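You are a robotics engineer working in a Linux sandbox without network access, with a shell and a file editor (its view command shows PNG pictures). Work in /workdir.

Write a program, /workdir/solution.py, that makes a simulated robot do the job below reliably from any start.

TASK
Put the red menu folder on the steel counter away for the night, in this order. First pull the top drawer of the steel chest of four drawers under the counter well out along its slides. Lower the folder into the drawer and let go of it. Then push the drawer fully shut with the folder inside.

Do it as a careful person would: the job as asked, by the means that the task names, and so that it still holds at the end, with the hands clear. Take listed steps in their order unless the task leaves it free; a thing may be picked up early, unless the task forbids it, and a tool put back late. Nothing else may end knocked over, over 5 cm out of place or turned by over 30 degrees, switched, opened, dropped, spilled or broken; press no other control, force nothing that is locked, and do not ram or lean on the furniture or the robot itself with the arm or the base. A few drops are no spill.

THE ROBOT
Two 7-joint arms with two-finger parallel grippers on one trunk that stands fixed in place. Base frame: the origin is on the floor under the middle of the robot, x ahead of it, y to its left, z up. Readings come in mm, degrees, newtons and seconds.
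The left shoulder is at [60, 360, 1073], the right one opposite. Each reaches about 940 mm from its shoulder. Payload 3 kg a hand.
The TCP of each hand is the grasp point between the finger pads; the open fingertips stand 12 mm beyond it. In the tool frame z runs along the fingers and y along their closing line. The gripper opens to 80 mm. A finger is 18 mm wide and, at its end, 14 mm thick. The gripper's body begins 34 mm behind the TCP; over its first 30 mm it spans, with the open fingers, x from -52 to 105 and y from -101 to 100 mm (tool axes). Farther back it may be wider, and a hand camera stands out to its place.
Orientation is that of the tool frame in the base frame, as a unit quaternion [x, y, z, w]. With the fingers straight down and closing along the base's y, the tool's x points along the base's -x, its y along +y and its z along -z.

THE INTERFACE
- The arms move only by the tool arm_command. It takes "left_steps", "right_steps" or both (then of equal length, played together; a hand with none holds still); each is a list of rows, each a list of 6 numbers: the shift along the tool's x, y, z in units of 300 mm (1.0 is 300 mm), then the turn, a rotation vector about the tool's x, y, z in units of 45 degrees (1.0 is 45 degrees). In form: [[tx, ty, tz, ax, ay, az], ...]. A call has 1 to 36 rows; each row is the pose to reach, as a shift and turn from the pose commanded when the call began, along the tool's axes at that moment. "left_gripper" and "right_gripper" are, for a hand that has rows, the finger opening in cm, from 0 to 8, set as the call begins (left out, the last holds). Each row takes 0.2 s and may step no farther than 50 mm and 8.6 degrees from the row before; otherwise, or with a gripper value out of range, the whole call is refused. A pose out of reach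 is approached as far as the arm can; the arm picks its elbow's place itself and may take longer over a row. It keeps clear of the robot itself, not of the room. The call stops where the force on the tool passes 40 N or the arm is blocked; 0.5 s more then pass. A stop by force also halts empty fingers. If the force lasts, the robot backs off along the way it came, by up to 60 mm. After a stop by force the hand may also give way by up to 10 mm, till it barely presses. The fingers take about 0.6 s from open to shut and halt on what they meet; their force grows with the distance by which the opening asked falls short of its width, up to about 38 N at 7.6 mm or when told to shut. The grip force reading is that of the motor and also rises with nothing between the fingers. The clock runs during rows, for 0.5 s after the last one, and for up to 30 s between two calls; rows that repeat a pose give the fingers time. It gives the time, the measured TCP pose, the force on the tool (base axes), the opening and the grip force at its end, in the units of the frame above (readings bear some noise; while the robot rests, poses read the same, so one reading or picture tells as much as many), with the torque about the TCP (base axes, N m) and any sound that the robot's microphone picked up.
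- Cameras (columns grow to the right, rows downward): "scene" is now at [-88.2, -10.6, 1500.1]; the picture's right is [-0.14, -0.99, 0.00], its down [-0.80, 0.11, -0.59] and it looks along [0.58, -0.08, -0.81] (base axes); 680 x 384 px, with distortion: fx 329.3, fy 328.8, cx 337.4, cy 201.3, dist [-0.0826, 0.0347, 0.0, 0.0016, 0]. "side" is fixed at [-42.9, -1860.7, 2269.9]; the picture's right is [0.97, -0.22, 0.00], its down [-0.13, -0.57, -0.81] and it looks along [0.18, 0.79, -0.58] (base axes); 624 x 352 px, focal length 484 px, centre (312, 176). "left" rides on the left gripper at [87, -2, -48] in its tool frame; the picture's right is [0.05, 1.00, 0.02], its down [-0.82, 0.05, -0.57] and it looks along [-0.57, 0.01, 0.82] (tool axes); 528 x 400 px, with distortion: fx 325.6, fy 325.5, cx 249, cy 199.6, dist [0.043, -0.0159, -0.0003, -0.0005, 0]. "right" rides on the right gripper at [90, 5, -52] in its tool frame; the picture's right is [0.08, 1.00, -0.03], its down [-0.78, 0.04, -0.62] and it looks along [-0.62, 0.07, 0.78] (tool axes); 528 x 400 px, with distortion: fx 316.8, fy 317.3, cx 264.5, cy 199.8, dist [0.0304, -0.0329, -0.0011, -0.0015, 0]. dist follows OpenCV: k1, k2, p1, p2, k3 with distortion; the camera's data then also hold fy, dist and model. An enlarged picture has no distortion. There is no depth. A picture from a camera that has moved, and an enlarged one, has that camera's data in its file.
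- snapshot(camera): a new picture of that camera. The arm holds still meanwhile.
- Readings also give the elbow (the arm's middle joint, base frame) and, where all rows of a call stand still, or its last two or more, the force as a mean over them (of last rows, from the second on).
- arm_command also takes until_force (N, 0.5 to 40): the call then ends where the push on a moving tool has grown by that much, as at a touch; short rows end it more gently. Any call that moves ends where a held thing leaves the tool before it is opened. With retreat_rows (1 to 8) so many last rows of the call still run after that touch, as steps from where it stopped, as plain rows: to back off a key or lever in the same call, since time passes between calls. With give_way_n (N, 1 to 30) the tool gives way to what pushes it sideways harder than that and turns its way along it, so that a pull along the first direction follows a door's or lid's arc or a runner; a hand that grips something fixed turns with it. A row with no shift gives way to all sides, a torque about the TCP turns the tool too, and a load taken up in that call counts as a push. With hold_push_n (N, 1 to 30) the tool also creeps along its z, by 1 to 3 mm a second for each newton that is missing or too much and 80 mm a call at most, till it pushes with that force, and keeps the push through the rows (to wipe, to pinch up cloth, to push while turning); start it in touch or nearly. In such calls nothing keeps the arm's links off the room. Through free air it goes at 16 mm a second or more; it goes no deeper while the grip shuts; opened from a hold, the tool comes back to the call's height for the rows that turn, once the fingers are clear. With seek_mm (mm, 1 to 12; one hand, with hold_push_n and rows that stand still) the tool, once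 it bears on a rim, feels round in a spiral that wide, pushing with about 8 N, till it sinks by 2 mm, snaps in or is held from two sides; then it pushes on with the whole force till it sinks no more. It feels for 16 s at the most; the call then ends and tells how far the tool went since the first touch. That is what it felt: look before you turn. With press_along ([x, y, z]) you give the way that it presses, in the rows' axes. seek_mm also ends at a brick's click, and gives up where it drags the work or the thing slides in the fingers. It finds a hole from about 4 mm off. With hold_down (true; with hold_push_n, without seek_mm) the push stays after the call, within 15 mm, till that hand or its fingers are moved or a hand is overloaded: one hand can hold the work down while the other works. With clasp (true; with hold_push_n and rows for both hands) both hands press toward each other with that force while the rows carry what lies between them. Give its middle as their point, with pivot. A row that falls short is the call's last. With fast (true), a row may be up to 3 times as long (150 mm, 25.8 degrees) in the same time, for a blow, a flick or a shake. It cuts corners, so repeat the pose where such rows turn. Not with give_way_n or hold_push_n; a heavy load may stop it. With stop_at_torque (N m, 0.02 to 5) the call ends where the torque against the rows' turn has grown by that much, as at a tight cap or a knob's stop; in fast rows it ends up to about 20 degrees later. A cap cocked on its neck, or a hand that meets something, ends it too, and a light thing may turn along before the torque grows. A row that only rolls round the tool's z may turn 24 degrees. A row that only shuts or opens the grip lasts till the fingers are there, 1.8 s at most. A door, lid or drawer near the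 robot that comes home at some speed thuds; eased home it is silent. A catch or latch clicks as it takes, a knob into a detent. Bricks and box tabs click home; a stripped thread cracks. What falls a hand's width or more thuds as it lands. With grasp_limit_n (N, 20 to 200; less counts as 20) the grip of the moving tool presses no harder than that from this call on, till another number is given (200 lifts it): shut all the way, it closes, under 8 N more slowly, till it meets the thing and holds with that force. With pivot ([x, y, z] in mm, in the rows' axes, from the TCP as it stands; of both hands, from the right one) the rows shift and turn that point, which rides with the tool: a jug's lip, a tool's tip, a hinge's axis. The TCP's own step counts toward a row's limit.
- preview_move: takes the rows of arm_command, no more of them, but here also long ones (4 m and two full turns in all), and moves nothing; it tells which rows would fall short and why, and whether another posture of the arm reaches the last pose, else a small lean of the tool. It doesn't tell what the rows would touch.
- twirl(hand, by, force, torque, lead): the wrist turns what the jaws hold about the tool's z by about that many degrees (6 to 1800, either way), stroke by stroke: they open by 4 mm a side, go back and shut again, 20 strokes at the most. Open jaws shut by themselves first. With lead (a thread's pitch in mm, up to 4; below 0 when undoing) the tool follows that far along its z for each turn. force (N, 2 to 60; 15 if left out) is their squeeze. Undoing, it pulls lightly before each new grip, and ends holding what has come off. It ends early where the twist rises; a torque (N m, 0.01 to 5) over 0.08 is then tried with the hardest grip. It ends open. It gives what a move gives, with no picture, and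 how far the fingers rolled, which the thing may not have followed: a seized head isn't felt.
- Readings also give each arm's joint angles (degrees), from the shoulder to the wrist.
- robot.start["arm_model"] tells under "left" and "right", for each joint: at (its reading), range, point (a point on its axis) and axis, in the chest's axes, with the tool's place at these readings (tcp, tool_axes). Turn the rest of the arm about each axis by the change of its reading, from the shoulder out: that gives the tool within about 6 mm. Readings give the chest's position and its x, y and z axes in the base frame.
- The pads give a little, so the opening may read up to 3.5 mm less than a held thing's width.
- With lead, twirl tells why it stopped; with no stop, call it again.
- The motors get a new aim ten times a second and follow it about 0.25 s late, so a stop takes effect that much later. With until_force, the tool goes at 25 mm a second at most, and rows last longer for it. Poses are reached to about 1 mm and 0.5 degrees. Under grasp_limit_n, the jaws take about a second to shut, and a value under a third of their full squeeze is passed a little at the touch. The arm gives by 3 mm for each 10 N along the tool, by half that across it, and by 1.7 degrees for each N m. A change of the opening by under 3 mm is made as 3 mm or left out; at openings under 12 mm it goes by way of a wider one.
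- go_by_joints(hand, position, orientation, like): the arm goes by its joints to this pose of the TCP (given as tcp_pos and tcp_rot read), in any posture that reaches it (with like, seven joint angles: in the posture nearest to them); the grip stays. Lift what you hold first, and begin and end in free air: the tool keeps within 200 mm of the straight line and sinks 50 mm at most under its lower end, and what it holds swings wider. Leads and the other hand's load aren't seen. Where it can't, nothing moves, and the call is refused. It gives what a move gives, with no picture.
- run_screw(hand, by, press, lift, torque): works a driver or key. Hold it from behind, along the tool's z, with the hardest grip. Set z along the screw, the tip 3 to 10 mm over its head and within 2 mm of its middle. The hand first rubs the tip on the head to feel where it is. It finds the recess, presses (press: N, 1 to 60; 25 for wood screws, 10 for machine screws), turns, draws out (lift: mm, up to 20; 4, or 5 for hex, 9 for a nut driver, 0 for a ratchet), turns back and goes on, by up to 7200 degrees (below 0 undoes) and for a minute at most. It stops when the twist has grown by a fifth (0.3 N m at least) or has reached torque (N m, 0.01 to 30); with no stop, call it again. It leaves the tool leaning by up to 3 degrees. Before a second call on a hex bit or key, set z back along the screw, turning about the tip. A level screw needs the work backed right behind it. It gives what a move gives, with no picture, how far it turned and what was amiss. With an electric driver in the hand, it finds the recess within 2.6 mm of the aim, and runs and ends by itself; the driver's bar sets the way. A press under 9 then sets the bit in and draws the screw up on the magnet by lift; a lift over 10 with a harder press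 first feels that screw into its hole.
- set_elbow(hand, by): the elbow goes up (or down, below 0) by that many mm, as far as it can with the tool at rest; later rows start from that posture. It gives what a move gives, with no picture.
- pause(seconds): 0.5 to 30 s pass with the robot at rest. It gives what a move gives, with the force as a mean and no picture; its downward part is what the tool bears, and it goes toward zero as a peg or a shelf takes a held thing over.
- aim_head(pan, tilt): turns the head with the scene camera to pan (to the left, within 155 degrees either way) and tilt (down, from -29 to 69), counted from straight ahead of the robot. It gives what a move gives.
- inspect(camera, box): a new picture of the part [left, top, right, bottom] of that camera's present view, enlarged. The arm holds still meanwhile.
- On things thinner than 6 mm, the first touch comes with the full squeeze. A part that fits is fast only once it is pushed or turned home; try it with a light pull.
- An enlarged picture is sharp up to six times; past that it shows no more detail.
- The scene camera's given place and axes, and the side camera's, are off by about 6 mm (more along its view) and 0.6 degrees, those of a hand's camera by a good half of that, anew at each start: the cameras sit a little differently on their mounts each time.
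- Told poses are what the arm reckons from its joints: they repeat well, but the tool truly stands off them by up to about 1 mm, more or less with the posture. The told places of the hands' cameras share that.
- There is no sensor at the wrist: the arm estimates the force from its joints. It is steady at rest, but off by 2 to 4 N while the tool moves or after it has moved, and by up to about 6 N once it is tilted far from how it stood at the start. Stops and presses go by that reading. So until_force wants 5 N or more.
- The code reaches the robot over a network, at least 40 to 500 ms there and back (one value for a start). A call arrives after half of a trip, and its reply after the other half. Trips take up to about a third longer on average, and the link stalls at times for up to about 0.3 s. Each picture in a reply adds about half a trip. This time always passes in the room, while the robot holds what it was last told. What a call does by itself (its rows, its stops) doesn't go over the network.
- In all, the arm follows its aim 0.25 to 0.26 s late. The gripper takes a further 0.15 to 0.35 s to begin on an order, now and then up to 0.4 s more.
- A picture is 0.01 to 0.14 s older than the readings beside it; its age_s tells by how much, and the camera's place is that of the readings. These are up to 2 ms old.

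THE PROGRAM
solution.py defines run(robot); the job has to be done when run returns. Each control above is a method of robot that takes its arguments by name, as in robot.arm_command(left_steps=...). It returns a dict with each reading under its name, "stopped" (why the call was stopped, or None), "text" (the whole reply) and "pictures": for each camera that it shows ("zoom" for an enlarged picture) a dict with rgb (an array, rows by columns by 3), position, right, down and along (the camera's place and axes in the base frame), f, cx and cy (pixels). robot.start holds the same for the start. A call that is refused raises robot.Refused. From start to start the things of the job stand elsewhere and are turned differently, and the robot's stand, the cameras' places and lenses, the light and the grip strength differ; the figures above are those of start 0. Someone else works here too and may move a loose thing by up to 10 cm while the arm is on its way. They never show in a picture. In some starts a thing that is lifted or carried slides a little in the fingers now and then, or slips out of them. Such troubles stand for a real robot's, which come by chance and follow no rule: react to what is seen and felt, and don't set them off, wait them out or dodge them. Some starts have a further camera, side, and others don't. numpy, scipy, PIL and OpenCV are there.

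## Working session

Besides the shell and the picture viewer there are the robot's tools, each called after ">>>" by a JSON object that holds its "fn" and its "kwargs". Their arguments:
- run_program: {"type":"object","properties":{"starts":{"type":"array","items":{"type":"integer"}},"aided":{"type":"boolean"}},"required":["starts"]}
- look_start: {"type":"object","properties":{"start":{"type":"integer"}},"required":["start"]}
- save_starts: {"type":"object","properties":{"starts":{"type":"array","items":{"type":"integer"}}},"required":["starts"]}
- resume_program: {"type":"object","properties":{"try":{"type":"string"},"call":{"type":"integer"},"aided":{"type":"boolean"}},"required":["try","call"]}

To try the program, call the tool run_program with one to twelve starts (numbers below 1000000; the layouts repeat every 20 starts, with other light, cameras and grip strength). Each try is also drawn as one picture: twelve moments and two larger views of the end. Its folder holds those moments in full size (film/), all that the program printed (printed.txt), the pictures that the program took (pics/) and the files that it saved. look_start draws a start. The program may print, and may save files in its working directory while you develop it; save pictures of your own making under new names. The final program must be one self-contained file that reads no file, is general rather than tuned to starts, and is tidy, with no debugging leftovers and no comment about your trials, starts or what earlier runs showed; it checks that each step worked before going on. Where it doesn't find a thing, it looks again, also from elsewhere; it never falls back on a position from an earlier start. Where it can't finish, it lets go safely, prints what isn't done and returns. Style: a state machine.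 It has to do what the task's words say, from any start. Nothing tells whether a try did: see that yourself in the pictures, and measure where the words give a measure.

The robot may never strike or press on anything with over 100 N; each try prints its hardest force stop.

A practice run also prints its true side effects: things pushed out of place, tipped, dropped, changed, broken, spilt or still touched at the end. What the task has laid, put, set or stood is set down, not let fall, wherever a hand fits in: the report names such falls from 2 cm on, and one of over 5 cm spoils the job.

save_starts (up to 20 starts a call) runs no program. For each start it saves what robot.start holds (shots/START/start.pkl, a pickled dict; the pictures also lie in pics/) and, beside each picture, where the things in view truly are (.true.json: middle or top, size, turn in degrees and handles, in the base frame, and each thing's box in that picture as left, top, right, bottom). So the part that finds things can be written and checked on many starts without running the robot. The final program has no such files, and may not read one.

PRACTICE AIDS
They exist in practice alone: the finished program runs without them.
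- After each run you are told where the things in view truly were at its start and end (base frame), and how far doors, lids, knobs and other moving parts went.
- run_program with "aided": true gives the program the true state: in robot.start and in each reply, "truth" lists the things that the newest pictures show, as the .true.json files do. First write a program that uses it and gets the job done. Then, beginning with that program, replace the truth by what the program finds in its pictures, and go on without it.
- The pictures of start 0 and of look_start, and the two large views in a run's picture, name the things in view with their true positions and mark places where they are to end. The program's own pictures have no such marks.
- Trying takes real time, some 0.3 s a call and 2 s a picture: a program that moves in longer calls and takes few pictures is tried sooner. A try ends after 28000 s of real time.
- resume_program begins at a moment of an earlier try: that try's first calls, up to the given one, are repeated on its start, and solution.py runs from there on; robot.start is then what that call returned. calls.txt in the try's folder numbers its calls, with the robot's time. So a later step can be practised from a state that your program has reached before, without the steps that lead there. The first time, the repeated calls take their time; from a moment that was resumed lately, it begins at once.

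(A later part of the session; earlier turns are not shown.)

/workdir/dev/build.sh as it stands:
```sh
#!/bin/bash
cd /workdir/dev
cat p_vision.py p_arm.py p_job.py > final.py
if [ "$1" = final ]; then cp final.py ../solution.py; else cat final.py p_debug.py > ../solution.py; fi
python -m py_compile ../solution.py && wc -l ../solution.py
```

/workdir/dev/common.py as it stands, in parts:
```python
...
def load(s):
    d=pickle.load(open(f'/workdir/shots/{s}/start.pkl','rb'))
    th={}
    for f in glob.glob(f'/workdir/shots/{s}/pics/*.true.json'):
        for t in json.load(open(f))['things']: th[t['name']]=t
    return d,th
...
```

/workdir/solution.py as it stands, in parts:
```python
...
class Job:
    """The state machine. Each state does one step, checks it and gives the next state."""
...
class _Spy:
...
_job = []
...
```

```bash
cd /workdir && cat runs/013_start0/log.txt | cut -c1-260; cat runs/013_start0/printed.txt; ls runs/013_start0 runs/013_start0/*
```

```text
STATE clear_view
    1 t3 L 12 [-236.2  431.4  360.7] pitch 90 F [ 1.   0.1 -0.1] w 79.9 q [ -3 -44 -13 135  -9  88 -12]   
    2 t6 R 13 [-266.9 -469.   359.7] pitch 90 F [ 0.1  1.6 -0.1] w 79.9 q [  2 -39  -9 133  -5  86  -4]   
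STATE look_around
    3 aim_head {'pan': 0, 'tilt': 50}  folder [124.7 -98.4  11.4] yaw 0 tilt 0 size [299.0, 200.0, 20.0] drawer 26.9
    4 snapshot {'camera': 'scene'}  folder [124.7 -98.4  11.4] yaw 0 tilt 0 size [299.0, 200.0, 20.0] drawer 26.9
  => frame err [-6.1 15.4  0.4] yaw err -0.11 opening None
STATE measure_chest
    5 t13 R 18 [-175.7   15.2  130. ] pitch 90 F [-0.7  1.6  0.3] w 79.9 q [ 20  12  28 117  -7  53  48] {'right_gripper': 8.0}  
    6 snapshot {'camera': 'right'}  folder [124.7 -98.4  11.4] yaw 0 tilt 0 size [299.0, 200.0, 20.0] drawer 26.9
    7 go_by_joints   folder [124.7 -98.4  11.4] yaw 0 tilt 0 size [299.0, 200.0, 20.0] drawer 26.9
    8 t18 R  6 [-167.7  -40.6  -69.3] pitch 30 F [-1.4  0.6 -0.2] w 79.9 q [  30   35   24  128 -109   65   64]   
    9 snapshot {'camera': 'right'}  folder [124.7 -98.4  11.4] yaw 0 tilt 0 size [299.0, 200.0, 20.0] drawer 26.9
  => frame err [-0.   3.9 -6.2] yaw err 0.19 opening 21.682640326712644
STATE open_drawer
   10 t20 R  7 [ -55.6    4.  -134.2] pitch 8 F [-1.3  2.3 -2.4] w 45.9 q [  38   57   12  106 -137   76   71] {'right_gripper': 4.6}  
   11 t22 R  4 [ -24.     3.7 -138.1] pitch 8 F [-2.7  1.2 -1.7] w 45.9 q [  37   60   11  101 -139   72   70] {'until_force': 15.0}  
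   12 t24 R  3 [ -23.3    3.7 -132.5] pitch 8 F [-1.   2.7  1.4] w 11.6 q [  37   59   11  101 -139   73   70] {'give_way_n': 3.0, 'right_gripper': 0.0}  
   13 t26 R  6 [ -40.1    3.6 -132.8] pitch 10 F [-0.5  2.   4.1] w 11.6 q [  38   57   12  104 -138   72   70]   
   14 t29 R 15 [-202.7    3.4 -132.5] pitch 32 F [-0.3  2.5 -6. ] w 11.9 q [  36   44   21  125 -123   62   68]   
   15 t31 R  3 [-202.5    3.4 -132.5] pitch 32 F [-0.4  1.  -1. ] w 45.9 q [  36   44   21  125 -123   62   68] {'right_gripper': 4.6}  
   16 t34 R  8 [-269.3    1.7  -28.6] pitch 46 F [-0.6  1.  -1.1] w 45.9 q [  30   21   30  138 -102   44   53]   
   17 t37 R 11 [-154.4    3.3  -27.4] pitch 90 F [-0.4  0.7 -0.1] w 63.7 q [  6  36  39 116 -35  40 -26] {'right_gripper': 6.4}  
   18 t39 R  6 [-153.4    3.6  -68.4] pitch 90 F [0.4 0.2 1.5] w 63.7 q [ 10  40  35 115 -39  37 -23] {'until_force': 12.0}  
   19 t41 R  3 [-153.2    3.6  -68.5] pitch 90 F [-0.5  2.1  1.3] w 23.1 q [ 10  41  35 115 -39  37 -24] {'right_gripper': 0.0}  
   20 t44 R 14 [-354.8    3.2  -68.3] pitch 90 F [1.5 5.3 0.4] w 23.1 q [ 17  26  38 142 -44  23  -1]   
   21 t47 R  3 [-355.     3.1  -68.3] pitch 90 F [0.9 1.  0.4] w 64.4 q [ 17  26  38 142 -44  23  -1] {'right_gripper': 6.4}  
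   22 t49 R  9 [-182.7    3.3  129.3] pitch 90 F [-0.9  1.1 -0.8] w 64.4 q [ -7  16  56 120 -16  53 -36]   
   23 go_by_joints   folder [124.7 -98.4  11.4] yaw 0 tilt 0 size [299.0, 200.0, 20.0] drawer 400.3
   24 snapshot {'camera': 'scene'}  folder [124.7 -98.4  11.4] yaw 0 tilt 0 size [299.0, 200.0, 20.0] drawer 400.3
  => frame err [-0.   3.9 -0.3] yaw err 0.19 opening 400.7504009541038
STATE find_folder
   25 snapshot {'camera': 'scene'}  folder [124.7 -98.4  11.4] yaw 0 tilt 0 size [299.0, 200.0, 20.0] drawer 400.3
   26 go_by_joints   folder [124.7 -98.4  11.4] yaw 0 tilt 0 size [299.0, 200.0, 20.0] drawer 400.3
   27 t59 R  5 [ -6.2 -96.4 270.3] pitch 50 F [-1.8  1.4 -0.1] w 79.9 q [  16    4   15  117  -40   28 -123] {'right_gripper': 8.0}  
   28 snapshot {'camera': 'right'}  folder [124.7 -98.4  11.4] yaw 0 tilt 0 size [299.0, 200.0, 20.0] drawer 400.3
  => folder [ 123.  -102.4] yaw -0.1 size 288.6 197.0
STATE slide_folder
   29 t61 R  7 [  78.5 -138.6  110.3] pitch 84 F [-0.5  0.4  1.2] w 79.9 q [  10   35   19   87  -15   54 -152]   
   30 snapshot {'camera': 'right'}  folder [124.7 -98.4  11.4] yaw 0 tilt 0 size [299.0, 200.0, 20.0] drawer 400.3
   31 t62 R  2 [  78.9 -138.8   44.9] pitch 84 F [-0.7  1.1  1.2] w 79.9 q [  10   40   18   89  -18   48 -150]   
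   32 t64 R  9 [  78.9 -139.4   34.3] pitch 84 F [ 0.1  0.6 -0.6] w 79.9 q [  10   40   17   89  -18   48 -150] {'until_force': 6.0} stopped in row 6 (right hand): the force on the tool passed its limit at 40 N (the readings are from after the 
   33 t66 R  3 [  79.3 -139.2   34.4] pitch 84 F [-3.4 -0.1  9.5] w 79.9 q [  10   41   17   89  -18   47 -150] {'hold_push_n': 10.0}  
   34 t68 R  8 [  43.6 -138.9   34.2] pitch 84 F [3.6 2.2 7.7] w 79.9 q [  10   35   18   99  -18   43 -148] {'hold_push_n': 10.0}  
   35 t69 R  3 [  42.8 -138.9  127.7] pitch 84 F [-0.2  0.8 -0.1] w 79.9 q [   8   28   21   96  -15   53 -150]   
STATE find_folder
   36 t72 R  7 [ -36.8 -103.9  269.6] pitch 50 F [-0.2  1.   0. ] w 79.9 q [  12   -1   20  123  -38   27 -123] {'right_gripper': 8.0}  
   37 snapshot {'camera': 'right'}  folder [ 89.6 -98.6  11.4] yaw 0 tilt 0 size [299.0, 200.0, 20.0] drawer 400.3
  => folder [  87.3 -102.4] yaw -0.1 size 289.0 197.2
STATE take_folder
   38 t73 R  4 [-100.7 -102.3  269.8] pitch 70 F [ 0.8 -0.2 -0.2] w 79.9 q [  16   -7   20  122  -11   47 -143]   
   39 go_by_joints   folder [ 89.6 -98.6  11.4] yaw 0 tilt 0 size [299.0, 200.0, 20.0] drawer 400.3
   40 t81 R  7 [ -87.8 -102.1   10.1] pitch 0 F [-1.7  1.3 -2.5] w 60.1 q [  34   30   11  136 -141   82   77] {'right_gripper': 6.0}  
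   41 t84 R  8 [ -29.3 -102.6   10. ] pitch -0 F [-2.2  2.5 -2.8] w 60.1 q [  32   34    8  127 -145   77   76] {'until_force': 8.0}  
   42 t86 R  3 [ -28.9 -102.6   10.9] pitch -0 F [-1.9  2.3  0.5] w 20.5 q [  32   34    8  127 -145   77   76] {'right_gripper': 0.0}  
STATE lower_folder
   43 t87 R  4 [ -29.3 -102.8   34.9] pitch 0 F [-1.   2.3 -6.4] w 20.5 q [  31   30    8  129 -145   75   74]   
   44 t93 R 23 [-138.1  -36.9   76.8] pitch 74 F [-0.4  1.  -2.2] w 20.5 q [ 36  11   6 129 -22  28 -35]   
   45 t95 R 15 [-137.4  -36.4   60. ] pitch 75 F [-0.8  1.3 -1. ] w 20.5 q [ 36  14   6 129 -23  27 -34] {'until_force': 6.0} stopped in row 10 (right hand): the force on the tool changed by as much as was asked; the commanded pose now  
STATE regrip_folder
   46 t97 R  3 [-137.3  -36.4   60. ] pitch 75 F [-1.   1.7  1. ] w 27.4 q [ 36  14   6 129 -23  27 -34] {'right_gripper': 2.7}  
   47 t104 R 31 [-125.9  -36.4   20.3] pitch 74 F [0.2 0.4 1.4] w 27.7 q [ 37  20   3 127 -28  22 -30] {'until_force': 6.0} stopped in row 31 (right hand): the force on the tool changed by as much as was asked; the commanded pose now  
   48 t105 R  4 [-133.1  -36.7   42.3] pitch 75 F [0.7 0.9 0.6] w 37.0 q [ 36  16   5 128 -24  26 -33]  stopped in row 4 (right hand): the held thing left the tool; the commanded pose is now the measured one 
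  => folder [  87.3 -102.4] yaw -0.1 size 261.2 197.2
Setback in regrip_folder: the right hand was stopped: stopped in row 4 (right hand): the held thing left the tool; the commanded pose is now the measured one
runs/013_start0/calls.txt
runs/013_start0/film.png
runs/013_start0/log.txt
runs/013_start0/printed.txt
runs/013_start0/solution.py

runs/013_start0:
calls.txt
film
film.png
log.txt
pics
printed.txt
solution.py

runs/013_start0/film:
00_0s.png
01_8s.png
02_13s.png
03_26s.png
04_37s.png
05_52s.png
06_52s.png
07_59s.png
08_69s.png
09_84s.png
10_93s.png
11_105s.png

runs/013_start0/pics:
000_left.json
000_left.png
000_right.json
000_right.png
000_scene.json
000_scene.png
000_side.json
000_side.png
005_scene.json
005_scene.png
008_right.json
008_right.png
011_right.json
011_right.png
032_scene.json
032_scene.png
033_scene.json
033_scene.png
037_right.json
037_right.png
039_right.json
039_right.png
048_right.json
048_right.png
```

```bash
cd /workdir && tail -n 22 runs/013_start3/log.txt | cut -c1-260; tail -n 12 runs/013_start9/log.txt | cut -c1-260; cat runs/019_start9/log.txt | cut -c1-260;  cat dev/e5.py; cat dev/base.py
```

```text
STATE slide_folder
   29 t59 R  6 [ 226.1 -161.9  112.1] pitch 60 F [-2.2 -1.7 -1.5] w 80.2 q [  14   57    3   56   -5   38 -175]   
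   30 snapshot {'camera': 'right'}  folder [ 241.9 -164.7   10.4] yaw 12 tilt 0 size [284.0, 203.0, 21.0] drawer 401.0
   31 t60 R  2 [ 226.3 -160.8   46.5] pitch 60 F [-0.1 -0.5 -0.2] w 80.2 q [  14   62    3   56   -6   32 -174]   
   32 t62 R  8 [ 226.1 -160.8   37.3] pitch 60 F [-0.5  0.1  0.6] w 80.2 q [  14   63    3   55   -6   31 -175] {'until_force': 6.0} stopped in row 7 (right hand): the force on the tool changed by as much as was asked; the commanded pose now l 
   33 t63 R  3 [ 226.4 -161.    37.2] pitch 60 F [-3.3 -0.   7.7] w 80.2 q [  14   63    3   55   -6   32 -174] {'hold_push_n': 10.0}  
   34 t71 R 36 [  56.2 -147.6   36.5] pitch 60 F [ 3.5 -0.3  9.3] w 80.2 q [  31   33  -14  110  -16    9 -144] {'hold_push_n': 10.0}  
   35 t73 R  6 [  26.  -147.8   36.7] pitch 60 F [ 3.6 -1.7  9.1] w 80.2 q [  34   30  -16  117  -18    6 -142] {'hold_push_n': 10.0}  
   36 t74 R  3 [  24.6 -147.9  130. ] pitch 61 F [-0.3  0.1 -1.2] w 80.2 q [  31   19  -12  116  -18   19 -145]   
STATE find_folder
   37 t76 R  6 [ -82.1 -146.9  269.6] pitch 50 F [ 0.5  0.  -0.9] w 80.2 q [  34  -11  -14  136  -36   19 -137] {'right_gripper': 8.0}  
   38 snapshot {'camera': 'right'}  folder [  41.8 -154.5   10.4] yaw -1 tilt 0 size [284.0, 203.0, 21.0] drawer 401.0
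  => folder [  42.9 -149.9] yaw -0.4 size 203.8 286.7
STATE take_folder
   39 t77 R  4 [-101.  -148.8  270.5] pitch 70 F [ 0.1 -0.7 -0.6] w 80.2 q [  41  -10  -18  127  -12   44 -156]   
   40 go_by_joints   folder [  41.8 -154.5   10.4] yaw -1 tilt 0 size [284.0, 203.0, 21.0] drawer 401.0
   41 t85 R  6 [ -89.  -149.1   10.8] pitch -0 F [-3.6 -2.1  0.3] w 60.0 q [  45   28  -15  142 -154   77   91] {'right_gripper': 6.0}  
   42 t88 R  8 [ -30.8 -151.1   10.6] pitch 0 F [-3.1 -1.7 -1.4] w 60.0 q [  42   32  -16  131 -157   71   91] {'until_force': 8.0}  
   43 t90 R  3 [ -30.4 -150.1   10.9] pitch 0 F [-2.8 -2.5 -1.9] w 21.3 q [  42   32  -16  131 -156   71   91] {'right_gripper': 0.0}  
STATE lower_folder
   44 t91 R  4 [ -30.5 -150.    35.7] pitch 0 F [-1.  -1.6 -5.9] w 21.3 q [  42   28  -16  133 -157   68   89]   
   45 t96 R 21 [-116.3  -42.3   -5.1] pitch 75 F [-1.2 -0.5  0.7] w 0.0 q [ 32  22  -1 130 -22  16 -45]  stopped in row 21 (right hand): the held thing left the tool; the commanded pose is now the measured one 
   36 t84 R  7 [ -42.3 -129.4  271.4] pitch 50 F [ 0.1 -2.  -1. ] w 79.9 q [-69  12 117 120 -53  75 -69] {'right_gripper': 8.0}  
   37 snapshot {'camera': 'right'}  folder [  79.  -137.1   11.4] yaw 3 tilt 0 size [279.0, 206.0, 22.0] drawer 360.9
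  => folder [  85.2 -135.6] yaw 2.7 size 276.3 202.3
STATE take_folder
   38 t86 R  4 [ -97.3 -144.5  271.3] pitch 70 F [-0.8 -1.  -0.3] w 79.9 q [-67  20 118 120 -39  77 -72]   
   39 go_by_joints   folder [  79.  -137.1   11.4] yaw 3 tilt 0 size [279.0, 206.0, 22.0] drawer 360.9
   40 t92 R  7 [ -82.3 -144.    11. ] pitch -1 F [-2.6 -1.6  1.3] w 59.9 q [ 37  40  24 121 -90 107  70] {'right_gripper': 6.0}  
   41 t96 R  8 [ -25.5 -141.8   11.1] pitch 0 F [-3.1 -0.9  0.7] w 59.9 q [ 33  38  21 123 -95 101  69] {'until_force': 8.0}  
   42 t98 R  3 [ -25.4 -141.6   11.6] pitch 0 F [-3.3 -1.2  2.7] w 21.8 q [ 33  38  21 123 -95 101  69] {'right_gripper': 0.0}  
STATE lower_folder
   43 t100 R  4 [ -25.  -141.5   36.5] pitch 1 F [-3.3 -1.2 -3.8] w 21.8 q [ 32  34  21 125 -94 100  66]   
   44 t104 R 23 [-153.6  -43.4  124.9] pitch 66 F [-1.4 -0.7 -0.2] w 0.0 q [ 17  20  36 110 -41  63  27]  stopped in row 20 (right hand): the held thing left the tool; the commanded pose is now the measured one ['heard: thud']
    1 t106 R 27 [-154.9  -40.4   64.2] pitch 74 F [-1.  -2.  -1.5] w 21.8 q [ 11  27  40 111 -42  55  27]    | in tool [ -0.   1. 106.] tilt 74 foot -175 D360.9
    2 t112 R 23 [-114.1 -144.2   96.5] pitch 13 F [-1.6 -1.1 -2.9] w 21.8 q [ 30  22  33 127 -80  95  58]    | in tool [  0.   1. 106.] tilt 13 foot 30 D360.9
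    3 t117 R 23 [-154.4  -39.5   66.1] pitch 74 F [-0.5 -1.  -3.6] w 21.8 q [ 11  27  40 111 -41  55  27]    | in tool [ -0.   0. 106.] tilt 75 foot -174 D360.9
    4 t120 R 23 [-274.1 -114.   188.7] pitch 37 F [-1.6 -1.9  0.5] w 0.0 q [ 34  17  42 110 -54  94  46]  row 13 (right hand): the held thing left the tool; the commanded pose is n ['heard: thud'] | in tool [-131.  177.  227.] tilt 42 foot -197 D361.0
def run(robot):
    a=np.radians(4.6); n=np.array([np.cos(a),np.sin(a),0]); u=np.cross(Z,n); z=Z; o=np.array([629,69,860.]); F=np.array([n,u,z]).T
    W=lambda a,b,c:o+F@np.array([a,b,c],float)
    Rr=Arm(robot,'right')
    def ori(t,yaw=0,side=-1):
        t=np.radians(t); Y=rodr(Z,np.radians(yaw)); return Y@tool(n*np.cos(t)-z*np.sin(t),u*side)
    def tr(tag):
        r=robot.snapshot(camera='side')
        for t in r['truth']:
            if 'folder' in t['name']:
                al=np.radians(t['tilt']); 
                print('   ',tag,((np.array(t['centre'])-o)@F).round(),t['yaw'],t['tilt'],t['foot_top_z'],'edge z in tool ~%.1f'%((np.array(t['centre'])-Rr.mp)@Rr.mR[:,2]-149.5))
    Lf=299; T=21
    def held(nf,uu,zf,t,ins=27):
        R=ori(t); up=np.cross(R[:,2],u); 
        return W(nf,uu,zf)-R[:,2]*(Lf-ins)+up*T/2,R
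    far=139; fl=-202
    Rr.path([held(150,-100,25,10),held(30,-100,25,30),held(-35,-60,20,45),held(-50,-40,-60,60),held(-70,-40,fl+20,75)],step=25,turn=4,tag='in'); tr('in')
    Rr.to(*held(-70,-40,fl-10,75),step=5,until_force=6,tag='down'); tr('down')
    Rr.to(Rr.p,grip=27,hold=3,tag='loosen'); tr('loose')
    Rr.to(Rr.p+Rr.R[:,2]*25,step=5,until_force=6,tag='palm'); tr('palm')
    robot.snapshot(camera='right')
    print('L est',(Rr.mp[2]+34*np.sin(np.radians(75))-10.5*np.cos(np.radians(75))-658)/np.sin(np.radians(75)))
    Rr.to(Rr.mp-Rr.R[:,2]*32,step=8,tag='draw'); tr('drawn')
    Rr.to(Rr.p,grip=0,hold=3,tag='regrip'); tr('regrip')
    robot.snapshot(camera='right')
    nf0=(Rr.mp+Rr.mR[:,2]*(Lf-2)-np.cross(Rr.mR[:,2],u)*T/2-o)@F; print(nf0)
    Rr.path([held(np.interp(t,[26,45,75],[far,60,nf0[0]]),-40,fl,t,2) for t in np.arange(72,25,-3.5)],step=25,turn=4,tag='lay'); tr('lay')
    Rr.to(Rr.p,grip=80,hold=4,tag='open'); tr('open')
    robot.snapshot(camera='right')
    def lower(h,t):
        R=ori(t); up=np.cross(R[:,2],u); r=Lf
        C=W(far-np.sqrt(r*r-h*h),-40,fl+h)
        return C+up*40,R
    Rr.path([lower(70,36),lower(40,45)],step=8,turn=3,tag='lower'); tr('l1')
    Rr.path([lower(25,50),lower(22,60)],step=6,turn=3,tag='lower'); tr('l2')
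    robot.snapshot(camera='right')
    for i in range(3):
        Rr.to(Rr.p-n*10,step=3,tag='back'); tr('b')
    robot.snapshot(camera='right')
    Rr.path([(Rr.p+z*250,ori(70))],tag='up'); tr('up')
import numpy as np, cv2
from scipy.spatial.transform import Rotation as Rot
np.set_printoptions(precision=1,suppress=True,linewidth=200)
Z=np.array([0,0,1.])
class Arm:
    def __init__(s,robot,hand):
        s.r=robot; s.h=hand; s.kin=Kin(robot.start,hand) if 'arm_model' in robot.start else None; s.read(robot.start); s.p,s.R=s.mp.copy(),s.mR.copy()
    def read(s,r):
        h=s.h; s.last=r; s.mp=np.array(r[h+'_tcp_pos']); s.mR=Rot.from_quat(r[h+'_tcp_rot']).as_matrix()
        s.F=np.array(r[h+'_wrist_force']); s.T=np.array(r[h+'_ft_torque']); s.w=r[h+'_gripper_width']; s.q=np.array(r[h+'_joint angles'])
    def show(s,tag):
        r=s.last
        print(tag,s.h,'t',r['time'],'p',s.mp,'err',s.mp-s.p,'%.1f'%np.degrees(Rot.from_matrix(s.mR@s.R.T).magnitude()),'F',s.F,'T',np.round(s.T*100),'w',s.w,'gf',r[s.h+'_finger_force'],'q',s.q.round(),'stop',r['stopped'],[ (k,r[k]) for k in r if 'sound' in k], list(r.get('pictures',{})))
    def path(s,way,step=30,turn=6,hold=0,grip=None,tag='',sync=False,**kw):
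        poses=[]; p0,R0=s.p,s.R
        for p,R in way:
            rv=Rot.from_matrix(R@R0.T).as_rotvec()
            n=max(1,int(np.ceil(max(np.linalg.norm(p-p0)/step,np.degrees(np.linalg.norm(rv))/turn))))
            poses+=[(p0+(p-p0)*i/n,Rot.from_rotvec(rv*i/n).as_matrix()@R0) for i in range(1,n+1)]
            p0,R0=p,R
        poses+=[poses[-1]]*hold
        while poses:
            part,poses=poses[:36],poses[36:]
            rows=[np.r_[s.R.T@(p-s.p)/300,Rot.from_matrix(s.R.T@R).as_rotvec()/(np.pi/4)].tolist() for p,R in part]
            a={s.h+'_steps':rows}; a.update(kw)
            if grip is not None: a[s.h+'_gripper']=grip/10
            r=s.r.arm_command(**a); s.read(r); s.p,s.R=part[-1]
            s.show(tag)
            if sync or r['stopped'] or 'hold_push_n' in kw or 'give_way_n' in kw:
                s.p,s.R=s.mp.copy(),s.mR.copy()
                if r['stopped']: break
        return r
    def to(s,p,R=None,**kw): return s.path([(np.array(p,float),s.R if R is None else R)],**kw)
    def joints(s,p,R,like,tag=''):
        r=s.r.go_by_joints(hand=s.h,position=list(map(float,p)),orientation=Rot.from_matrix(R).as_quat().tolist(),like=list(map(float,like)))
        s.read(r); s.p,s.R=np.array(p,float),R; s.show(tag); return r
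def truth(r):
    return {t['name']:t for t in r['truth']}
def frame(th):
    dr=th['bar tool drawer']; h=np.array(dr['handles'][0]); c=np.array(dr['centre'])
    n=c-h; n[2]=0; n/=np.linalg.norm(n)
    u=np.array([-n[1],n[0],0]); o=h+n*dr['now']; o[2]=h[2]+132.6
    return o,np.array([n,u,[0,0,1]]).T
```

```bash
cd /workdir && for r in 014 015 016 017 018; do echo == $r; tail -n 12 runs/${r}_start9/solution.py | cut -c1-400; cat runs/${r}_start9/log.txt | cut -c1-260; done; cat runs/014_start9/printed.txt | head -30; ls runs/014_start9
```

```text
== 014
for _n in [k for k, v in vars(Job).items() if callable(v) and v.__code__.co_argcount == 1 and k not in ('over_handle', 'widest_opening', 'seen_opening', 'plan_stroke', 'take_handle', 'leave_handle', 'carry', 'park')]:
    _wrap(_n)
def run(robot):
    _run(_Spy(robot))
def run(robot):
    spy=_Spy(robot); job=Job(spy); job.frame=spy.true=Frame([637.8,-10.8,858],-43.0); job.opening=360; job.folder=Folder(85.2,-135.6,2.7,276.3,202.3)
    def carry(self,*goals,**o):
        for p in between((self.arm.position,self.arm.axes),goals,25,4)[1::2]: self.arm.move(p,step=26,turn=4.2)
    Job.carry=lambda self,*g,**o: carry(self,*g,**o) if len(g)>1 else None
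    try: job.lower_folder()
    except Trouble as t: print(t)
    print(open('log.txt').read())
STATE lower_folder
    1 t101 R  2 [ -60.7 -143.1   55.8] pitch 5 F [-2.  -0.6 -3.3] w 21.8 q [ 31  30  27 126 -90  99  64]    | in tool [  1.   0. 106.] tilt 5 foot 22 D360.9
    2 t102 R  2 [ -96.  -144.4   76.7] pitch 10 F [-2.4 -1.2 -3.5] w 21.8 q [ 31  26  30 126 -84  97  61]    | in tool [  0.   1. 106.] tilt 10 foot 23 D360.9
    3 t104 R  2 [-127.1 -145.1  100.9] pitch 16 F [-2.  -0.4 -3.4] w 21.8 q [ 30  21  34 127 -77  93  58]    | in tool [  0.   0. 105.] tilt 16 foot 23 D360.9
    4 t105 R  2 [-153.1 -146.6  129.3] pitch 22 F [-0.9 -0.7 -2.5] w 21.8 q [ 29  14  36 127 -70  88  52]    | in tool [  0.   0. 106.] tilt 23 foot 25 D360.9
    5 t106 R  2 [-180.3 -148.   159.3] pitch 30 F [-0.7  0.  -3.9] w 21.8 q [ 28   8  39 126 -61  84  47]    | in tool [ -0.   0. 106.] tilt 30 foot 26 D360.9
    6 t108 R  2 [-190.4 -119.2  180.1] pitch 38 F [-1.2 -0.5 -2.8] w 21.8 q [ 27  10  38 119 -56  82  41]    | in tool [  1.   0. 106.] tilt 38 foot 20 D360.9
    7 t109 R  2 [-203.6  -89.4  202.9] pitch 45 F [-2.3  0.2 -3.6] w 21.8 q [ 26  12  39 112 -50  82  36]    | in tool [  0.   0. 106.] tilt 45 foot 22 D360.9
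    8 t111 R  2 [-187.   -64.3  181.7] pitch 53 F [-1.4 -0.2 -0.6] w 0.0 q [ 24  15  37 109 -47  76  33]  row 2 (right hand): the held thing left the tool; the commanded pose is no ['heard: thud'] | in tool [-186.  166.  246.] tilt 45 foot -196 D362.2
== 015
    _wrap(_n)
def run(robot):
    _run(_Spy(robot))
def run(robot):
    spy=_Spy(robot); job=Job(spy); job.frame=spy.true=Frame([637.8,-10.8,858],-43.0); job.opening=360; job.folder=Folder(85.2,-135.6,2.7,276.3,202.3); spy.state='lower_folder'
    h=job.held_pose
    try:
        job.arm.move(h(125,-135,25,12,34),h(30,-135,40,20,34),h(-70,-135,40,30,34),step=25,turn=4)
        for p in between(job.arm.ahead(0),[h(-90,-135,20,45,34),h(-90,-90,20,45,34),h(-90,-40,-60,60,34),h(-90,-40,-170,75,34)],15,2.5): job.arm.move(p)
    except Trouble as t: print(t)
    robot.pause(seconds=2)
    print(open('log.txt').read())
    1 t103 R 12 [-276.1 -134.9  168.2] pitch 30 F [-1.4 -1.2 -3.8] w 21.8 q [ 37  20  42 112 -58  99  51]    | in tool [  0.   0. 106.] tilt 30 foot 37 D360.9
    2 t104 R  1 [-273.  -134.9  173.2] pitch 32 F [-2.3 -0.5 -2.8] w 21.8 q [ 36  18  42 113 -57  97  50]    | in tool [  0.   0. 106.] tilt 32 foot 34 D360.9
    3 t105 R  1 [-269.3 -135.1  176.4] pitch 34 F [-1.6 -0.4 -2.5] w 21.8 q [ 34  16  43 114 -55  94  48]    | in tool [ -1.   0. 106.] tilt 34 foot 29 D360.9
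    4 t106 R  1 [-266.6 -134.   181.3] pitch 36 F [-1.3 -0.5 -3.8] w 21.8 q [ 33  14  43 114 -54  92  47]    | in tool [ -0.   0. 106.] tilt 36 foot 27 D360.9
    5 t108 R  1 [-263.5 -135.5  185.8] pitch 38 F [-3.2  0.  -3.3] w 21.8 q [ 31  12  43 115 -52  90  46]    | in tool [  0.   1. 106.] tilt 38 foot 25 D360.9
    6 t109 R  1 [-260.4 -135.   190. ] pitch 41 F [-2.4 -0.8 -2.2] w 21.8 q [ 30  11  43 116 -50  88  44]    | in tool [ -0.   0. 106.] tilt 41 foot 21 D360.9
    7 t110 R  1 [-256.3 -135.   194. ] pitch 43 F [-1.2 -1.4 -2.5] w 21.8 q [ 29   9  43 116 -48  86  42]    | in tool [  0.  -0. 106.] tilt 43 foot 18 D360.9
    8 t111 R  1 [-254.1 -135.   199.3] pitch 45 F [-1.3 -0.1 -3.4] w 21.8 q [ 28   7  43 117 -45  84  40]    | in tool [  0.   0. 106.] tilt 45 foot 16 D360.9
    9 t112 R  1 [-253.6 -123.8  198.7] pitch 45 F [-1.1 -1.  -2.8] w 21.8 q [ 28  10  42 115 -47  85  40]    | in tool [ -1.   0. 106.] tilt 45 foot 17 D360.9
   10 t113 R  1 [-254.7 -112.4  198.7] pitch 45 F [-0.6 -0.3 -2.5] w 21.8 q [ 29  12  42 112 -48  86  41]    | in tool [  0.   1. 105.] tilt 45 foot 17 D360.9
   11 t114 R  1 [-253.6 -102.1  198.8] pitch 45 F [-0.6 -0.4 -3.1] w 21.8 q [ 29  14  42 110 -49  86  40]    | in tool [ -0.   1. 106.] tilt 45 foot 16 D360.9
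   12 t115 R  1 [-253.4  -88.9  198. ] pitch 45 F [-1.4 -0.2 -1.9] w 21.8 q [ 30  16  41 107 -50  88  40]    | in tool [ -0.   0. 106.] tilt 45 foot 15 D360.9
   13 t116 R  1 [-246.3  -81.8  192.6] pitch 47 F [-1.8 -0.2 -2.1] w 21.8 q [ 28  16  41 108 -50  84  39]    | in tool [ -0.  -0. 106.] tilt 48 foot 4 D360.9
   14 t118 R  1 [-236.6  -73.7  184.2] pitch 50 F [-1.1 -0.9 -3.9] w 21.8 q [ 27  17  40 107 -48  82  38]    | in tool [  0.  -0. 106.] tilt 50 foot -12 D360.9
   15 t119 R  1 [-227.8  -64.5  176.6] pitch 52 F [-1.7 -0.9 -3.2] w 21.8 q [ 26  18  40 107 -48  80  37]    | in tool [ -0.   0. 105.] tilt 53 foot -25 D360.9
   16 t120 R  1 [-219.5  -56.2  170.2] pitch 55 F [-1.5 -0.7 -3. ] w 21.8 q [ 24  19  40 106 -47  77  35]    | in tool [  0.   1. 106.] tilt 55 foot -38 D360.9
   17 t121 R  1 [-210.6  -48.9  162. ] pitch 57 F [-2.5 -1.  -2.5] w 21.8 q [ 21  21  42 106 -47  76  34]    | in tool [ -0.   0. 106.] tilt 57 foot -51 D360.9
   18 t122 R  1 [-202.3  -40.4  155.4] pitch 60 F [-1.5  0.3 -1.8] w 21.8 q [ 20  22  41 105 -46  73  33]    | in tool [ -1.   1. 106.] tilt 60 foot -64 D360.9
   19 t123 R  1 [-194.3  -39.6  143.6] pitch 62 F [-1.5 -0.7 -2.4] w 21.8 q [ 19  22  41 106 -45  71  32]    | in tool [ -0.   1. 106.] tilt 62 foot -78 D360.9
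   20 t124 R  1 [-187.1  -40.4  132.9] pitch 64 F [-2.  -0.8 -1.8] w 21.8 q [ 17  22  41 107 -44  68  31]    | in tool [  0.   0. 106.] tilt 64 foot -93 D360.9
   21 t126 R  1 [-179.5  -39.7  122.1] pitch 66 F [-0.7 -1.  -2.1] w 21.8 q [ 16  23  41 108 -43  66  30]    | in tool [ -0.   0. 105.] tilt 66 foot -107 D360.9
   22 t127 R  1 [-172.7  -40.   111.3] pitch 67 F [-2.7 -1.1 -1.1] w 21.8 q [ 15  24  40 109 -43  64  30]    | in tool [ -0.  -0. 105.] tilt 67 foot -120 D360.9
   23 t128 R  1 [-165.   -40.5   99.4] pitch 69 F [-0.7 -0.5 -1.9] w 21.8 q [ 14  24  40 110 -42  61  29]    | in tool [ -0.   0. 106.] tilt 70 foot -135 D360.9
   24 t129 R  1 [-158.1  -39.8   88.7] pitch 71 F [-0.9 -0.8 -2. ] w 21.8 q [ 12  25  40 110 -42  59  28]    | in tool [ -0.   1. 106.] tilt 71 foot -147 D360.9
   25 t130 R  1 [-149.8  -39.6   78.2] pitch 73 F [-1.3  0.5 -1.7] w 21.8 q [ 11  26  40 111 -41  57  26]    | in tool [ -0.   0. 106.] tilt 74 foot -161 D360.9
   26 t131 R  1 [-142.1  -40.4   66.4] pitch 75 F [-0.7 -1.1 -2.2] w 21.8 q [ 10  27  40 111 -40  55  25]    | in tool [  0.   1. 106.] tilt 75 foot -174 D360.9
== 016
for _n in [k for k, v in vars(Job).items() if callable(v) and v.__code__.co_argcount == 1 and k not in ('over_handle', 'widest_opening', 'seen_opening', 'plan_stroke', 'take_handle', 'leave_handle', 'carry', 'park')]:
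    _wrap(_n)
def run(robot):
    _run(_Spy(robot))
def run(robot):
    spy=_Spy(robot); job=Job(spy); job.frame=spy.true=Frame([637.8,-10.8,858],-43.0); job.opening=360; job.folder=Folder(85.2,-135.6,2.7,276.3,202.3); spy.state='lower_folder'
    h=job.held_pose
    try:
        job.arm.move(h(125,-135,25,12,34),h(30,-135,40,20,34),h(-70,-135,40,30,34),h(-90,-135,20,45,34),h(-90,-90,20,45,34),h(-90,-40,-60,60,34),h(-90,-40,-170,75,34),step=25,turn=4)
    except Trouble as t: print(t)
    robot.pause(seconds=2)
    print(''.join(open('log.txt').readlines()[-4:]))
    1 t106 R 27 [-143.4  -39.9   66. ] pitch 74 F [-1.1 -1.7 -0.5] w 21.8 q [ 10  27  40 111 -42  55  26]    | in tool [ -0.   0. 106.] tilt 74 foot -173 D360.9
== 017
    _wrap(_n)
def run(robot):
    _run(_Spy(robot))
def run(robot):
    spy=_Spy(robot); job=Job(spy); job.frame=spy.true=Frame([637.8,-10.8,858],-43.0); job.opening=360; job.folder=Folder(85.2,-135.6,2.7,276.3,202.3); spy.state='lower_folder'
    h=job.held_pose
    try:
        job.arm.move(h(126,-133,25,12,28,2.7),h(30,-138,25,30,28,2.7),h(-35,-89,20,45,28),step=25,turn=4)
        for p in between(job.arm.ahead(0),[h(-55,-40,-60,60,28),h(-80,-40,-177,75,28)],8,1.5): job.arm.move(p)
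    except Trouble as t: print(t)
    robot.pause(seconds=2)
    print(''.join(open('log.txt').readlines()[-7:]))
    1 t103 R 14 [-203.6  -89.3  201.4] pitch 45 F [-1.5 -1.3 -3.5] w 21.8 q [ 26  12  39 111 -51  82  36]    | in tool [ -0.   0. 106.] tilt 45 foot 20 D360.9
    2 t104 R  1 [-201.5  -84.7  198.2] pitch 46 F [-2.2 -1.1 -2.9] w 21.8 q [ 26  13  38 111 -50  81  36]    | in tool [  0.   0. 105.] tilt 46 foot 13 D360.9
    3 t106 R  1 [-196.9  -80.1  194. ] pitch 47 F [-1.2 -0.6 -3. ] w 21.8 q [ 26  14  38 110 -50  80  36]    | in tool [ -0.   0. 106.] tilt 47 foot 5 D360.9
    4 t107 R  1 [-194.4  -76.1  190.6] pitch 49 F [-1.9 -1.  -2.3] w 21.8 q [ 25  14  38 110 -49  78  34]    | in tool [  1.   1. 106.] tilt 49 foot -3 D360.9
    5 t108 R  1 [-192.   -71.4  186.1] pitch 50 F [-1.6 -0.3 -1.7] w 21.8 q [ 24  15  38 110 -48  78  34]    | in tool [ -0.   0. 105.] tilt 50 foot -11 D360.9
    6 t109 R  1 [-188.   -67.2  183. ] pitch 52 F [-2.7  0.3 -3.1] w 21.8 q [ 24  15  38 109 -48  77  34]    | in tool [ -0.   0. 105.] tilt 52 foot -17 D360.9
    7 t110 R  1 [-185.2  -61.4  178.2] pitch 53 F [-1.1  0.1 -1.7] w 21.8 q [ 23  16  37 109 -47  75  33]    | in tool [ -1.   1. 106.] tilt 53 foot -25 D360.9
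    8 t112 R  1 [-182.7  -58.8  175.5] pitch 55 F [ 0.  -0.9 -2.4] w 21.8 q [ 23  16  37 109 -46  74  32]    | in tool [  0.   0. 106.] tilt 55 foot -31 D360.9
    9 t113 R  1 [-179.   -53.4  171.6] pitch 56 F [-0.7 -1.  -2.5] w 21.8 q [ 22  17  37 108 -46  74  32]    | in tool [ -0.   0. 106.] tilt 56 foot -38 D360.9
   10 t114 R  1 [-176.   -48.5  167.8] pitch 57 F [-0.7 -0.7 -3.3] w 21.8 q [ 22  18  37 107 -46  73  31]    | in tool [  0.  -0. 106.] tilt 57 foot -45 D360.9
   11 t115 R  1 [-173.1  -44.6  164. ] pitch 59 F [-1.4 -0.7 -1.5] w 21.8 q [ 21  18  37 107 -44  71  30]    | in tool [ -0.   1. 106.] tilt 59 foot -52 D360.9
   12 t116 R  1 [-169.5  -40.1  160.3] pitch 60 F [-1.2 -1.2 -3.4] w 21.8 q [ 21  19  37 106 -44  71  29]    | in tool [ -0.   1. 106.] tilt 60 foot -59 D360.9
   13 t118 R  1 [-167.7  -39.7  153.6] pitch 61 F [-0.8  0.1 -3.2] w 21.8 q [ 20  20  36 107 -44  69  29]    | in tool [ -0.   0. 106.] tilt 61 foot -67 D360.9
   14 t119 R  1 [-164.4  -40.6  144.6] pitch 62 F [-1.8 -0.2 -1.8] w 21.8 q [ 19  20  36 108 -43  68  28]    | in tool [ -0.  -0. 106.] tilt 63 foot -79 D360.9
   15 t120 R  1 [-161.5  -39.7  139.1] pitch 64 F [-0.4 -1.5 -1.7] w 21.8 q [ 19  20  36 108 -42  66  28]    | in tool [ -0.   0. 106.] tilt 64 foot -86 D360.9
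   16 t121 R  1 [-159.5  -40.   131.2] pitch 64 F [-1.8 -1.6 -2.2] w 21.8 q [ 18  21  36 108 -42  65  28]    | in tool [  0.   0. 106.] tilt 64 foot -96 D360.9
   17 t122 R  1 [-156.1  -40.   123.9] pitch 66 F [-1.2  0.1 -2. ] w 21.8 q [ 17  21  36 109 -41  63  27]    | in tool [ -0.   0. 106.] tilt 66 foot -105 D360.9
   18 t123 R  1 [-153.7  -40.4  116.5] pitch 67 F [-0.4 -0.1 -2.1] w 21.8 q [ 17  22  36 109 -41  62  27]    | in tool [  0.   1. 106.] tilt 67 foot -114 D360.9
   19 t124 R  1 [-151.   -39.7  109.5] pitch 68 F [-0.9 -1.4 -2.8] w 21.8 q [ 16  22  36 110 -40  60  26]    | in tool [ -0.   0. 106.] tilt 69 foot -123 D360.9
   20 t126 R  1 [-147.4  -40.2  101.1] pitch 69 F [-0.5 -0.2 -3. ] w 21.8 q [ 16  22  36 110 -40  59  26]    | in tool [ -0.   0. 106.] tilt 69 foot -133 D360.9
   21 t127 R  1 [-145.9  -40.2   95.4] pitch 70 F [-1.2 -0.8 -1.2] w 21.8 q [ 15  23  36 110 -40  58  26]    | in tool [ -0.   0. 106.] tilt 70 foot -140 D360.9
   22 t128 R  1 [-142.5  -39.7   87.2] pitch 72 F [-0.8 -1.  -1.5] w 21.8 q [ 14  24  36 111 -39  57  25]    | in tool [  0.   0. 105.] tilt 72 foot -150 D360.9
   23 t129 R  1 [-139.5  -40.7   80.1] pitch 72 F [-0.4 -1.  -1.6] w 21.8 q [ 12  25  37 111 -40  57  25]    | in tool [ -1.   0. 106.] tilt 73 foot -158 D360.9
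   24 t130 R  1 [-136.6  -39.1   72.9] pitch 74 F [-1.2 -0.2 -2. ] w 21.8 q [ 12  26  37 111 -40  54  25]    | in tool [  0.  -0. 106.] tilt 74 foot -166 D360.9
   25 t131 R  1 [-134.4  -40.2   65.5] pitch 75 F [-1.8 -1.4 -1.2] w 21.8 q [ 11  26  37 112 -39  54  24]    | in tool [  0.   0. 106.] tilt 75 foot -175 D360.9
== 018
def run(robot):
    _run(_Spy(robot))
def run(robot):
    spy=_Spy(robot); job=Job(spy); job.frame=spy.true=Frame([637.8,-10.8,858],-43.0); job.opening=360; job.folder=Folder(85.2,-135.6,2.7,276.3,202.3); spy.state='lower_folder'
    h=job.held_pose
    try:
        way=[h(126,-133,25,12,28,2.7),h(30,-138,25,30,28,2.7),h(-35,-89,20,45,28),h(-55,-40,-60,60,28),h(-80,-40,-177,75,28)]
        for k in range(12):
            job.arm.move(*way,step=25-k*0.1,turn=4); job.arm.move(*way[::-1],step=25-k*0.1,turn=4)
    except Trouble as t: print(t)
    robot.pause(seconds=2)
    print(''.join(open('log.txt').readlines()[-5:]))
    1 t105 R 23 [-134.6  -39.9   64.4] pitch 74 F [-0.2 -0.3 -2.2] w 21.8 q [ 11  26  38 112 -40  54  25]    | in tool [ -0.   0. 105.] tilt 74 foot -175 D360.9
    2 t110 R 19 [-114.7 -143.9   87.5] pitch 13 F [-3.  -0.2 -1.1] w 21.8 q [ 32  23  32 126 -80  95  60]    | in tool [  0.   1. 106.] tilt 13 foot 21 D360.9
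    3 t115 R 19 [-133.7  -40.3   65.6] pitch 74 F [-1.  -0.1 -2.8] w 21.8 q [ 11  26  37 112 -40  54  25]    | in tool [ -0.   0. 106.] tilt 75 foot -174 D360.9
    4 t120 R 19 [-114.6 -144.3   86.5] pitch 13 F [-2.4 -1.5 -2.7] w 21.8 q [ 32  24  31 126 -80  95  60]    | in tool [ -0.   1. 106.] tilt 13 foot 20 D360.9
    5 t125 R 19 [-134.1  -39.7   66.5] pitch 74 F [-1.3 -0.2 -1.2] w 21.8 q [ 11  26  37 111 -40  54  24]    | in tool [ -0.   1. 106.] tilt 75 foot -174 D360.9
    6 t129 R 19 [-115.1 -144.4   86.2] pitch 13 F [-3.1 -0.5 -1.3] w 21.8 q [ 32  24  31 126 -80  95  60]    | in tool [  1.   1. 106.] tilt 13 foot 20 D360.9
    7 t134 R 19 [-134.1  -40.4   66. ] pitch 74 F [-0.2 -0.5 -3.3] w 21.8 q [ 12  26  37 112 -40  54  25]    | in tool [  0.   1. 106.] tilt 74 foot -173 D360.9
    8 t139 R 19 [-113.5 -144.1   85.9] pitch 13 F [-2.8 -0.5 -1.9] w 21.8 q [ 30  24  33 126 -81  96  60]    | in tool [ -0.   0. 106.] tilt 13 foot 18 D360.9
    9 t144 R 19 [-134.8  -39.8   65.5] pitch 75 F [-1.1 -0.2 -2.5] w 21.8 q [ 10  27  38 111 -40  54  25]    | in tool [  1.   1. 106.] tilt 75 foot -174 D360.9
   10 t147 R 19 [-197.9 -101.8  194.5] pitch 42 F [-1.2 -0.5 -0.2] w 0.0 q [ 25  11  40 115 -53  82  38]  row 11 (right hand): the held thing left the tool; the commanded pose is n ['heard: thud'] | in tool [-14. 215. 233.] tilt 27 foot -203 D361.8
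the right hand was stopped: stopped in row 2 (right hand): the held thing left the tool; the commanded pose is now the measured one
STATE lower_folder
    1 t101 R  2 [ -60.7 -143.1   55.8] pitch 5 F [-2.  -0.6 -3.3] w 21.8 q [ 31  30  27 126 -90  99  64]    | in tool [  1.   0. 106.] tilt 5 foot 22 D360.9
    2 t102 R  2 [ -96.  -144.4   76.7] pitch 10 F [-2.4 -1.2 -3.5] w 21.8 q [ 31  26  30 126 -84  97  61]    | in tool [  0.   1. 106.] tilt 10 foot 23 D360.9
    3 t104 R  2 [-127.1 -145.1  100.9] pitch 16 F [-2.  -0.4 -3.4] w 21.8 q [ 30  21  34 127 -77  93  58]    | in tool [  0.   0. 105.] tilt 16 foot 23 D360.9
    4 t105 R  2 [-153.1 -146.6  129.3] pitch 22 F [-0.9 -0.7 -2.5] w 21.8 q [ 29  14  36 127 -70  88  52]    | in tool [  0.   0. 106.] tilt 23 foot 25 D360.9
    5 t106 R  2 [-180.3 -148.   159.3] pitch 30 F [-0.7  0.  -3.9] w 21.8 q [ 28   8  39 126 -61  84  47]    | in tool [ -0.   0. 106.] tilt 30 foot 26 D360.9
    6 t108 R  2 [-190.4 -119.2  180.1] pitch 38 F [-1.2 -0.5 -2.8] w 21.8 q [ 27  10  38 119 -56  82  41]    | in tool [  1.   0. 106.] tilt 38 foot 20 D360.9
    7 t109 R  2 [-203.6  -89.4  202.9] pitch 45 F [-2.3  0.2 -3.6] w 21.8 q [ 26  12  39 112 -50  82  36]    | in tool [  0.   0. 106.] tilt 45 foot 22 D360.9
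    8 t111 R  2 [-187.   -64.3  181.7] pitch 53 F [-1.4 -0.2 -0.6] w 0.0 q [ 24  15  37 109 -47  76  33]  row 2 (right hand): the held thing left the tool; the commanded pose is no ['heard: thud'] | in tool [-186.  166.  246.] tilt 45 foot -196 D362.2

calls.txt
film
film.png
log.txt
printed.txt
solution.py
```

View /workdir/runs/019_start9/film.png

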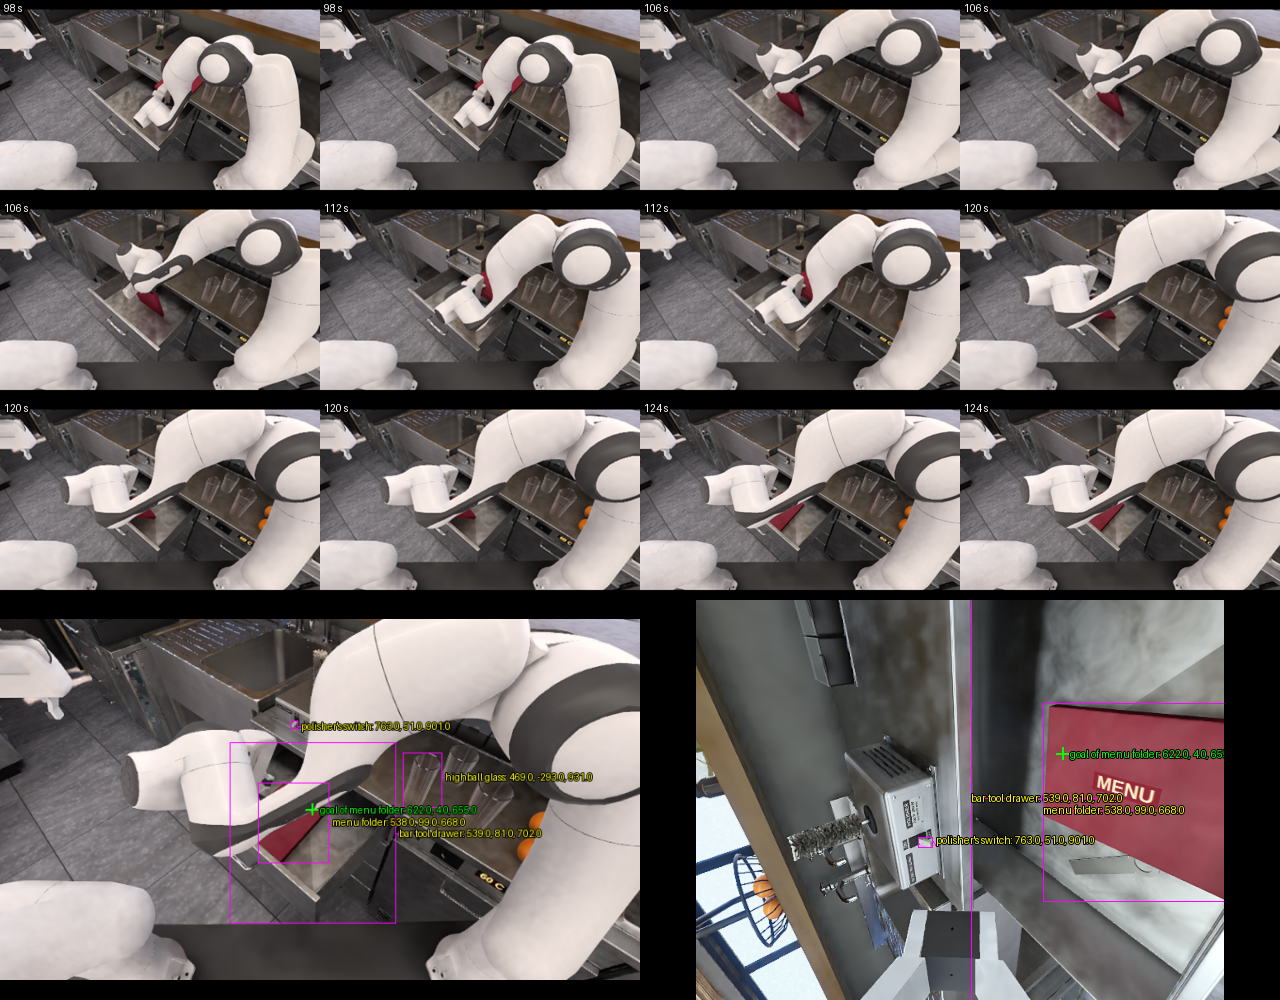

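```bash
cd /workdir/dev && cat > x2.sh <<'EOF'
# usage: x2.sh "<frame expr>" "<folder expr>" opening "<code>"
./build.sh >/dev/null
cat >> ../solution.py <<E
def run(robot):
    spy=_Spy(robot); job=Job(spy); job.frame=spy.true=$1; job.opening=$3; job.folder=$2; spy.state='lower_folder'; _job.append(job)
    h=job.held_pose; arm=job.arm; frame=job.frame
    try:
        $4
    except Trouble as t: print(t)
    robot.pause(seconds=2)
    print(''.join(open('log.txt').readlines()[-4:]))
E
EOF
chmod +x x2.sh
python - <<'E'
import json,glob,numpy as np
for s in (0,3,5,9):
    t=json.load(open(glob.glob(f'/workdir/shots/{s}/pics/*scene.true.json')[0]))
    t=t if isinstance(t,list) else t.get('things',t)
    for x in t:
        if x['name']=='bar tool drawer' and 'handles' in x:
            h=np.array(x['handles'][0]); n=np.array(x['centre'])-h; n[2]=0; n/=np.linalg.norm(n); o=h+n*x['now']; o[2]=h[2]+132.6
            print(s,o.round(1),np.degrees(np.arctan2(n[1],n[0])).round(2))
E
./x2.sh "Frame([629,69,860],4.6)" "Folder(89.6,-98.6,0,299,200)" 400 "way=[h(136,-100,25,12,31),h(30,-100,25,30,31),h(-35,-70,20,45,31),h(-55,-10,-60,60,31),h(-80,-10,-177,75,31)]
        for k in range(20):
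            job.arm.move(*way,step=25-k*0.1,turn=4); job.arm.move(*way[::-1],step=25-k*0.1,turn=4)"; sed -n 40,46p /workdir/runs/013_start0/calls.txt | cut -c1-200
```

```text
0 [628.8  69.1 859.6] 4.57
3 [661.7   5.7 859.6] 6.62
5 [ 686.1 -117.1  855.6] -4.32
9 [637.8 -10.8 857.6] -43.03
40 80.7 s arm_command
41 83.7 s arm_command
42 85.7 s arm_command
43 87.2 s arm_command
44 92.6 s arm_command
45 95.2 s arm_command
46 96.9 s arm_command
```

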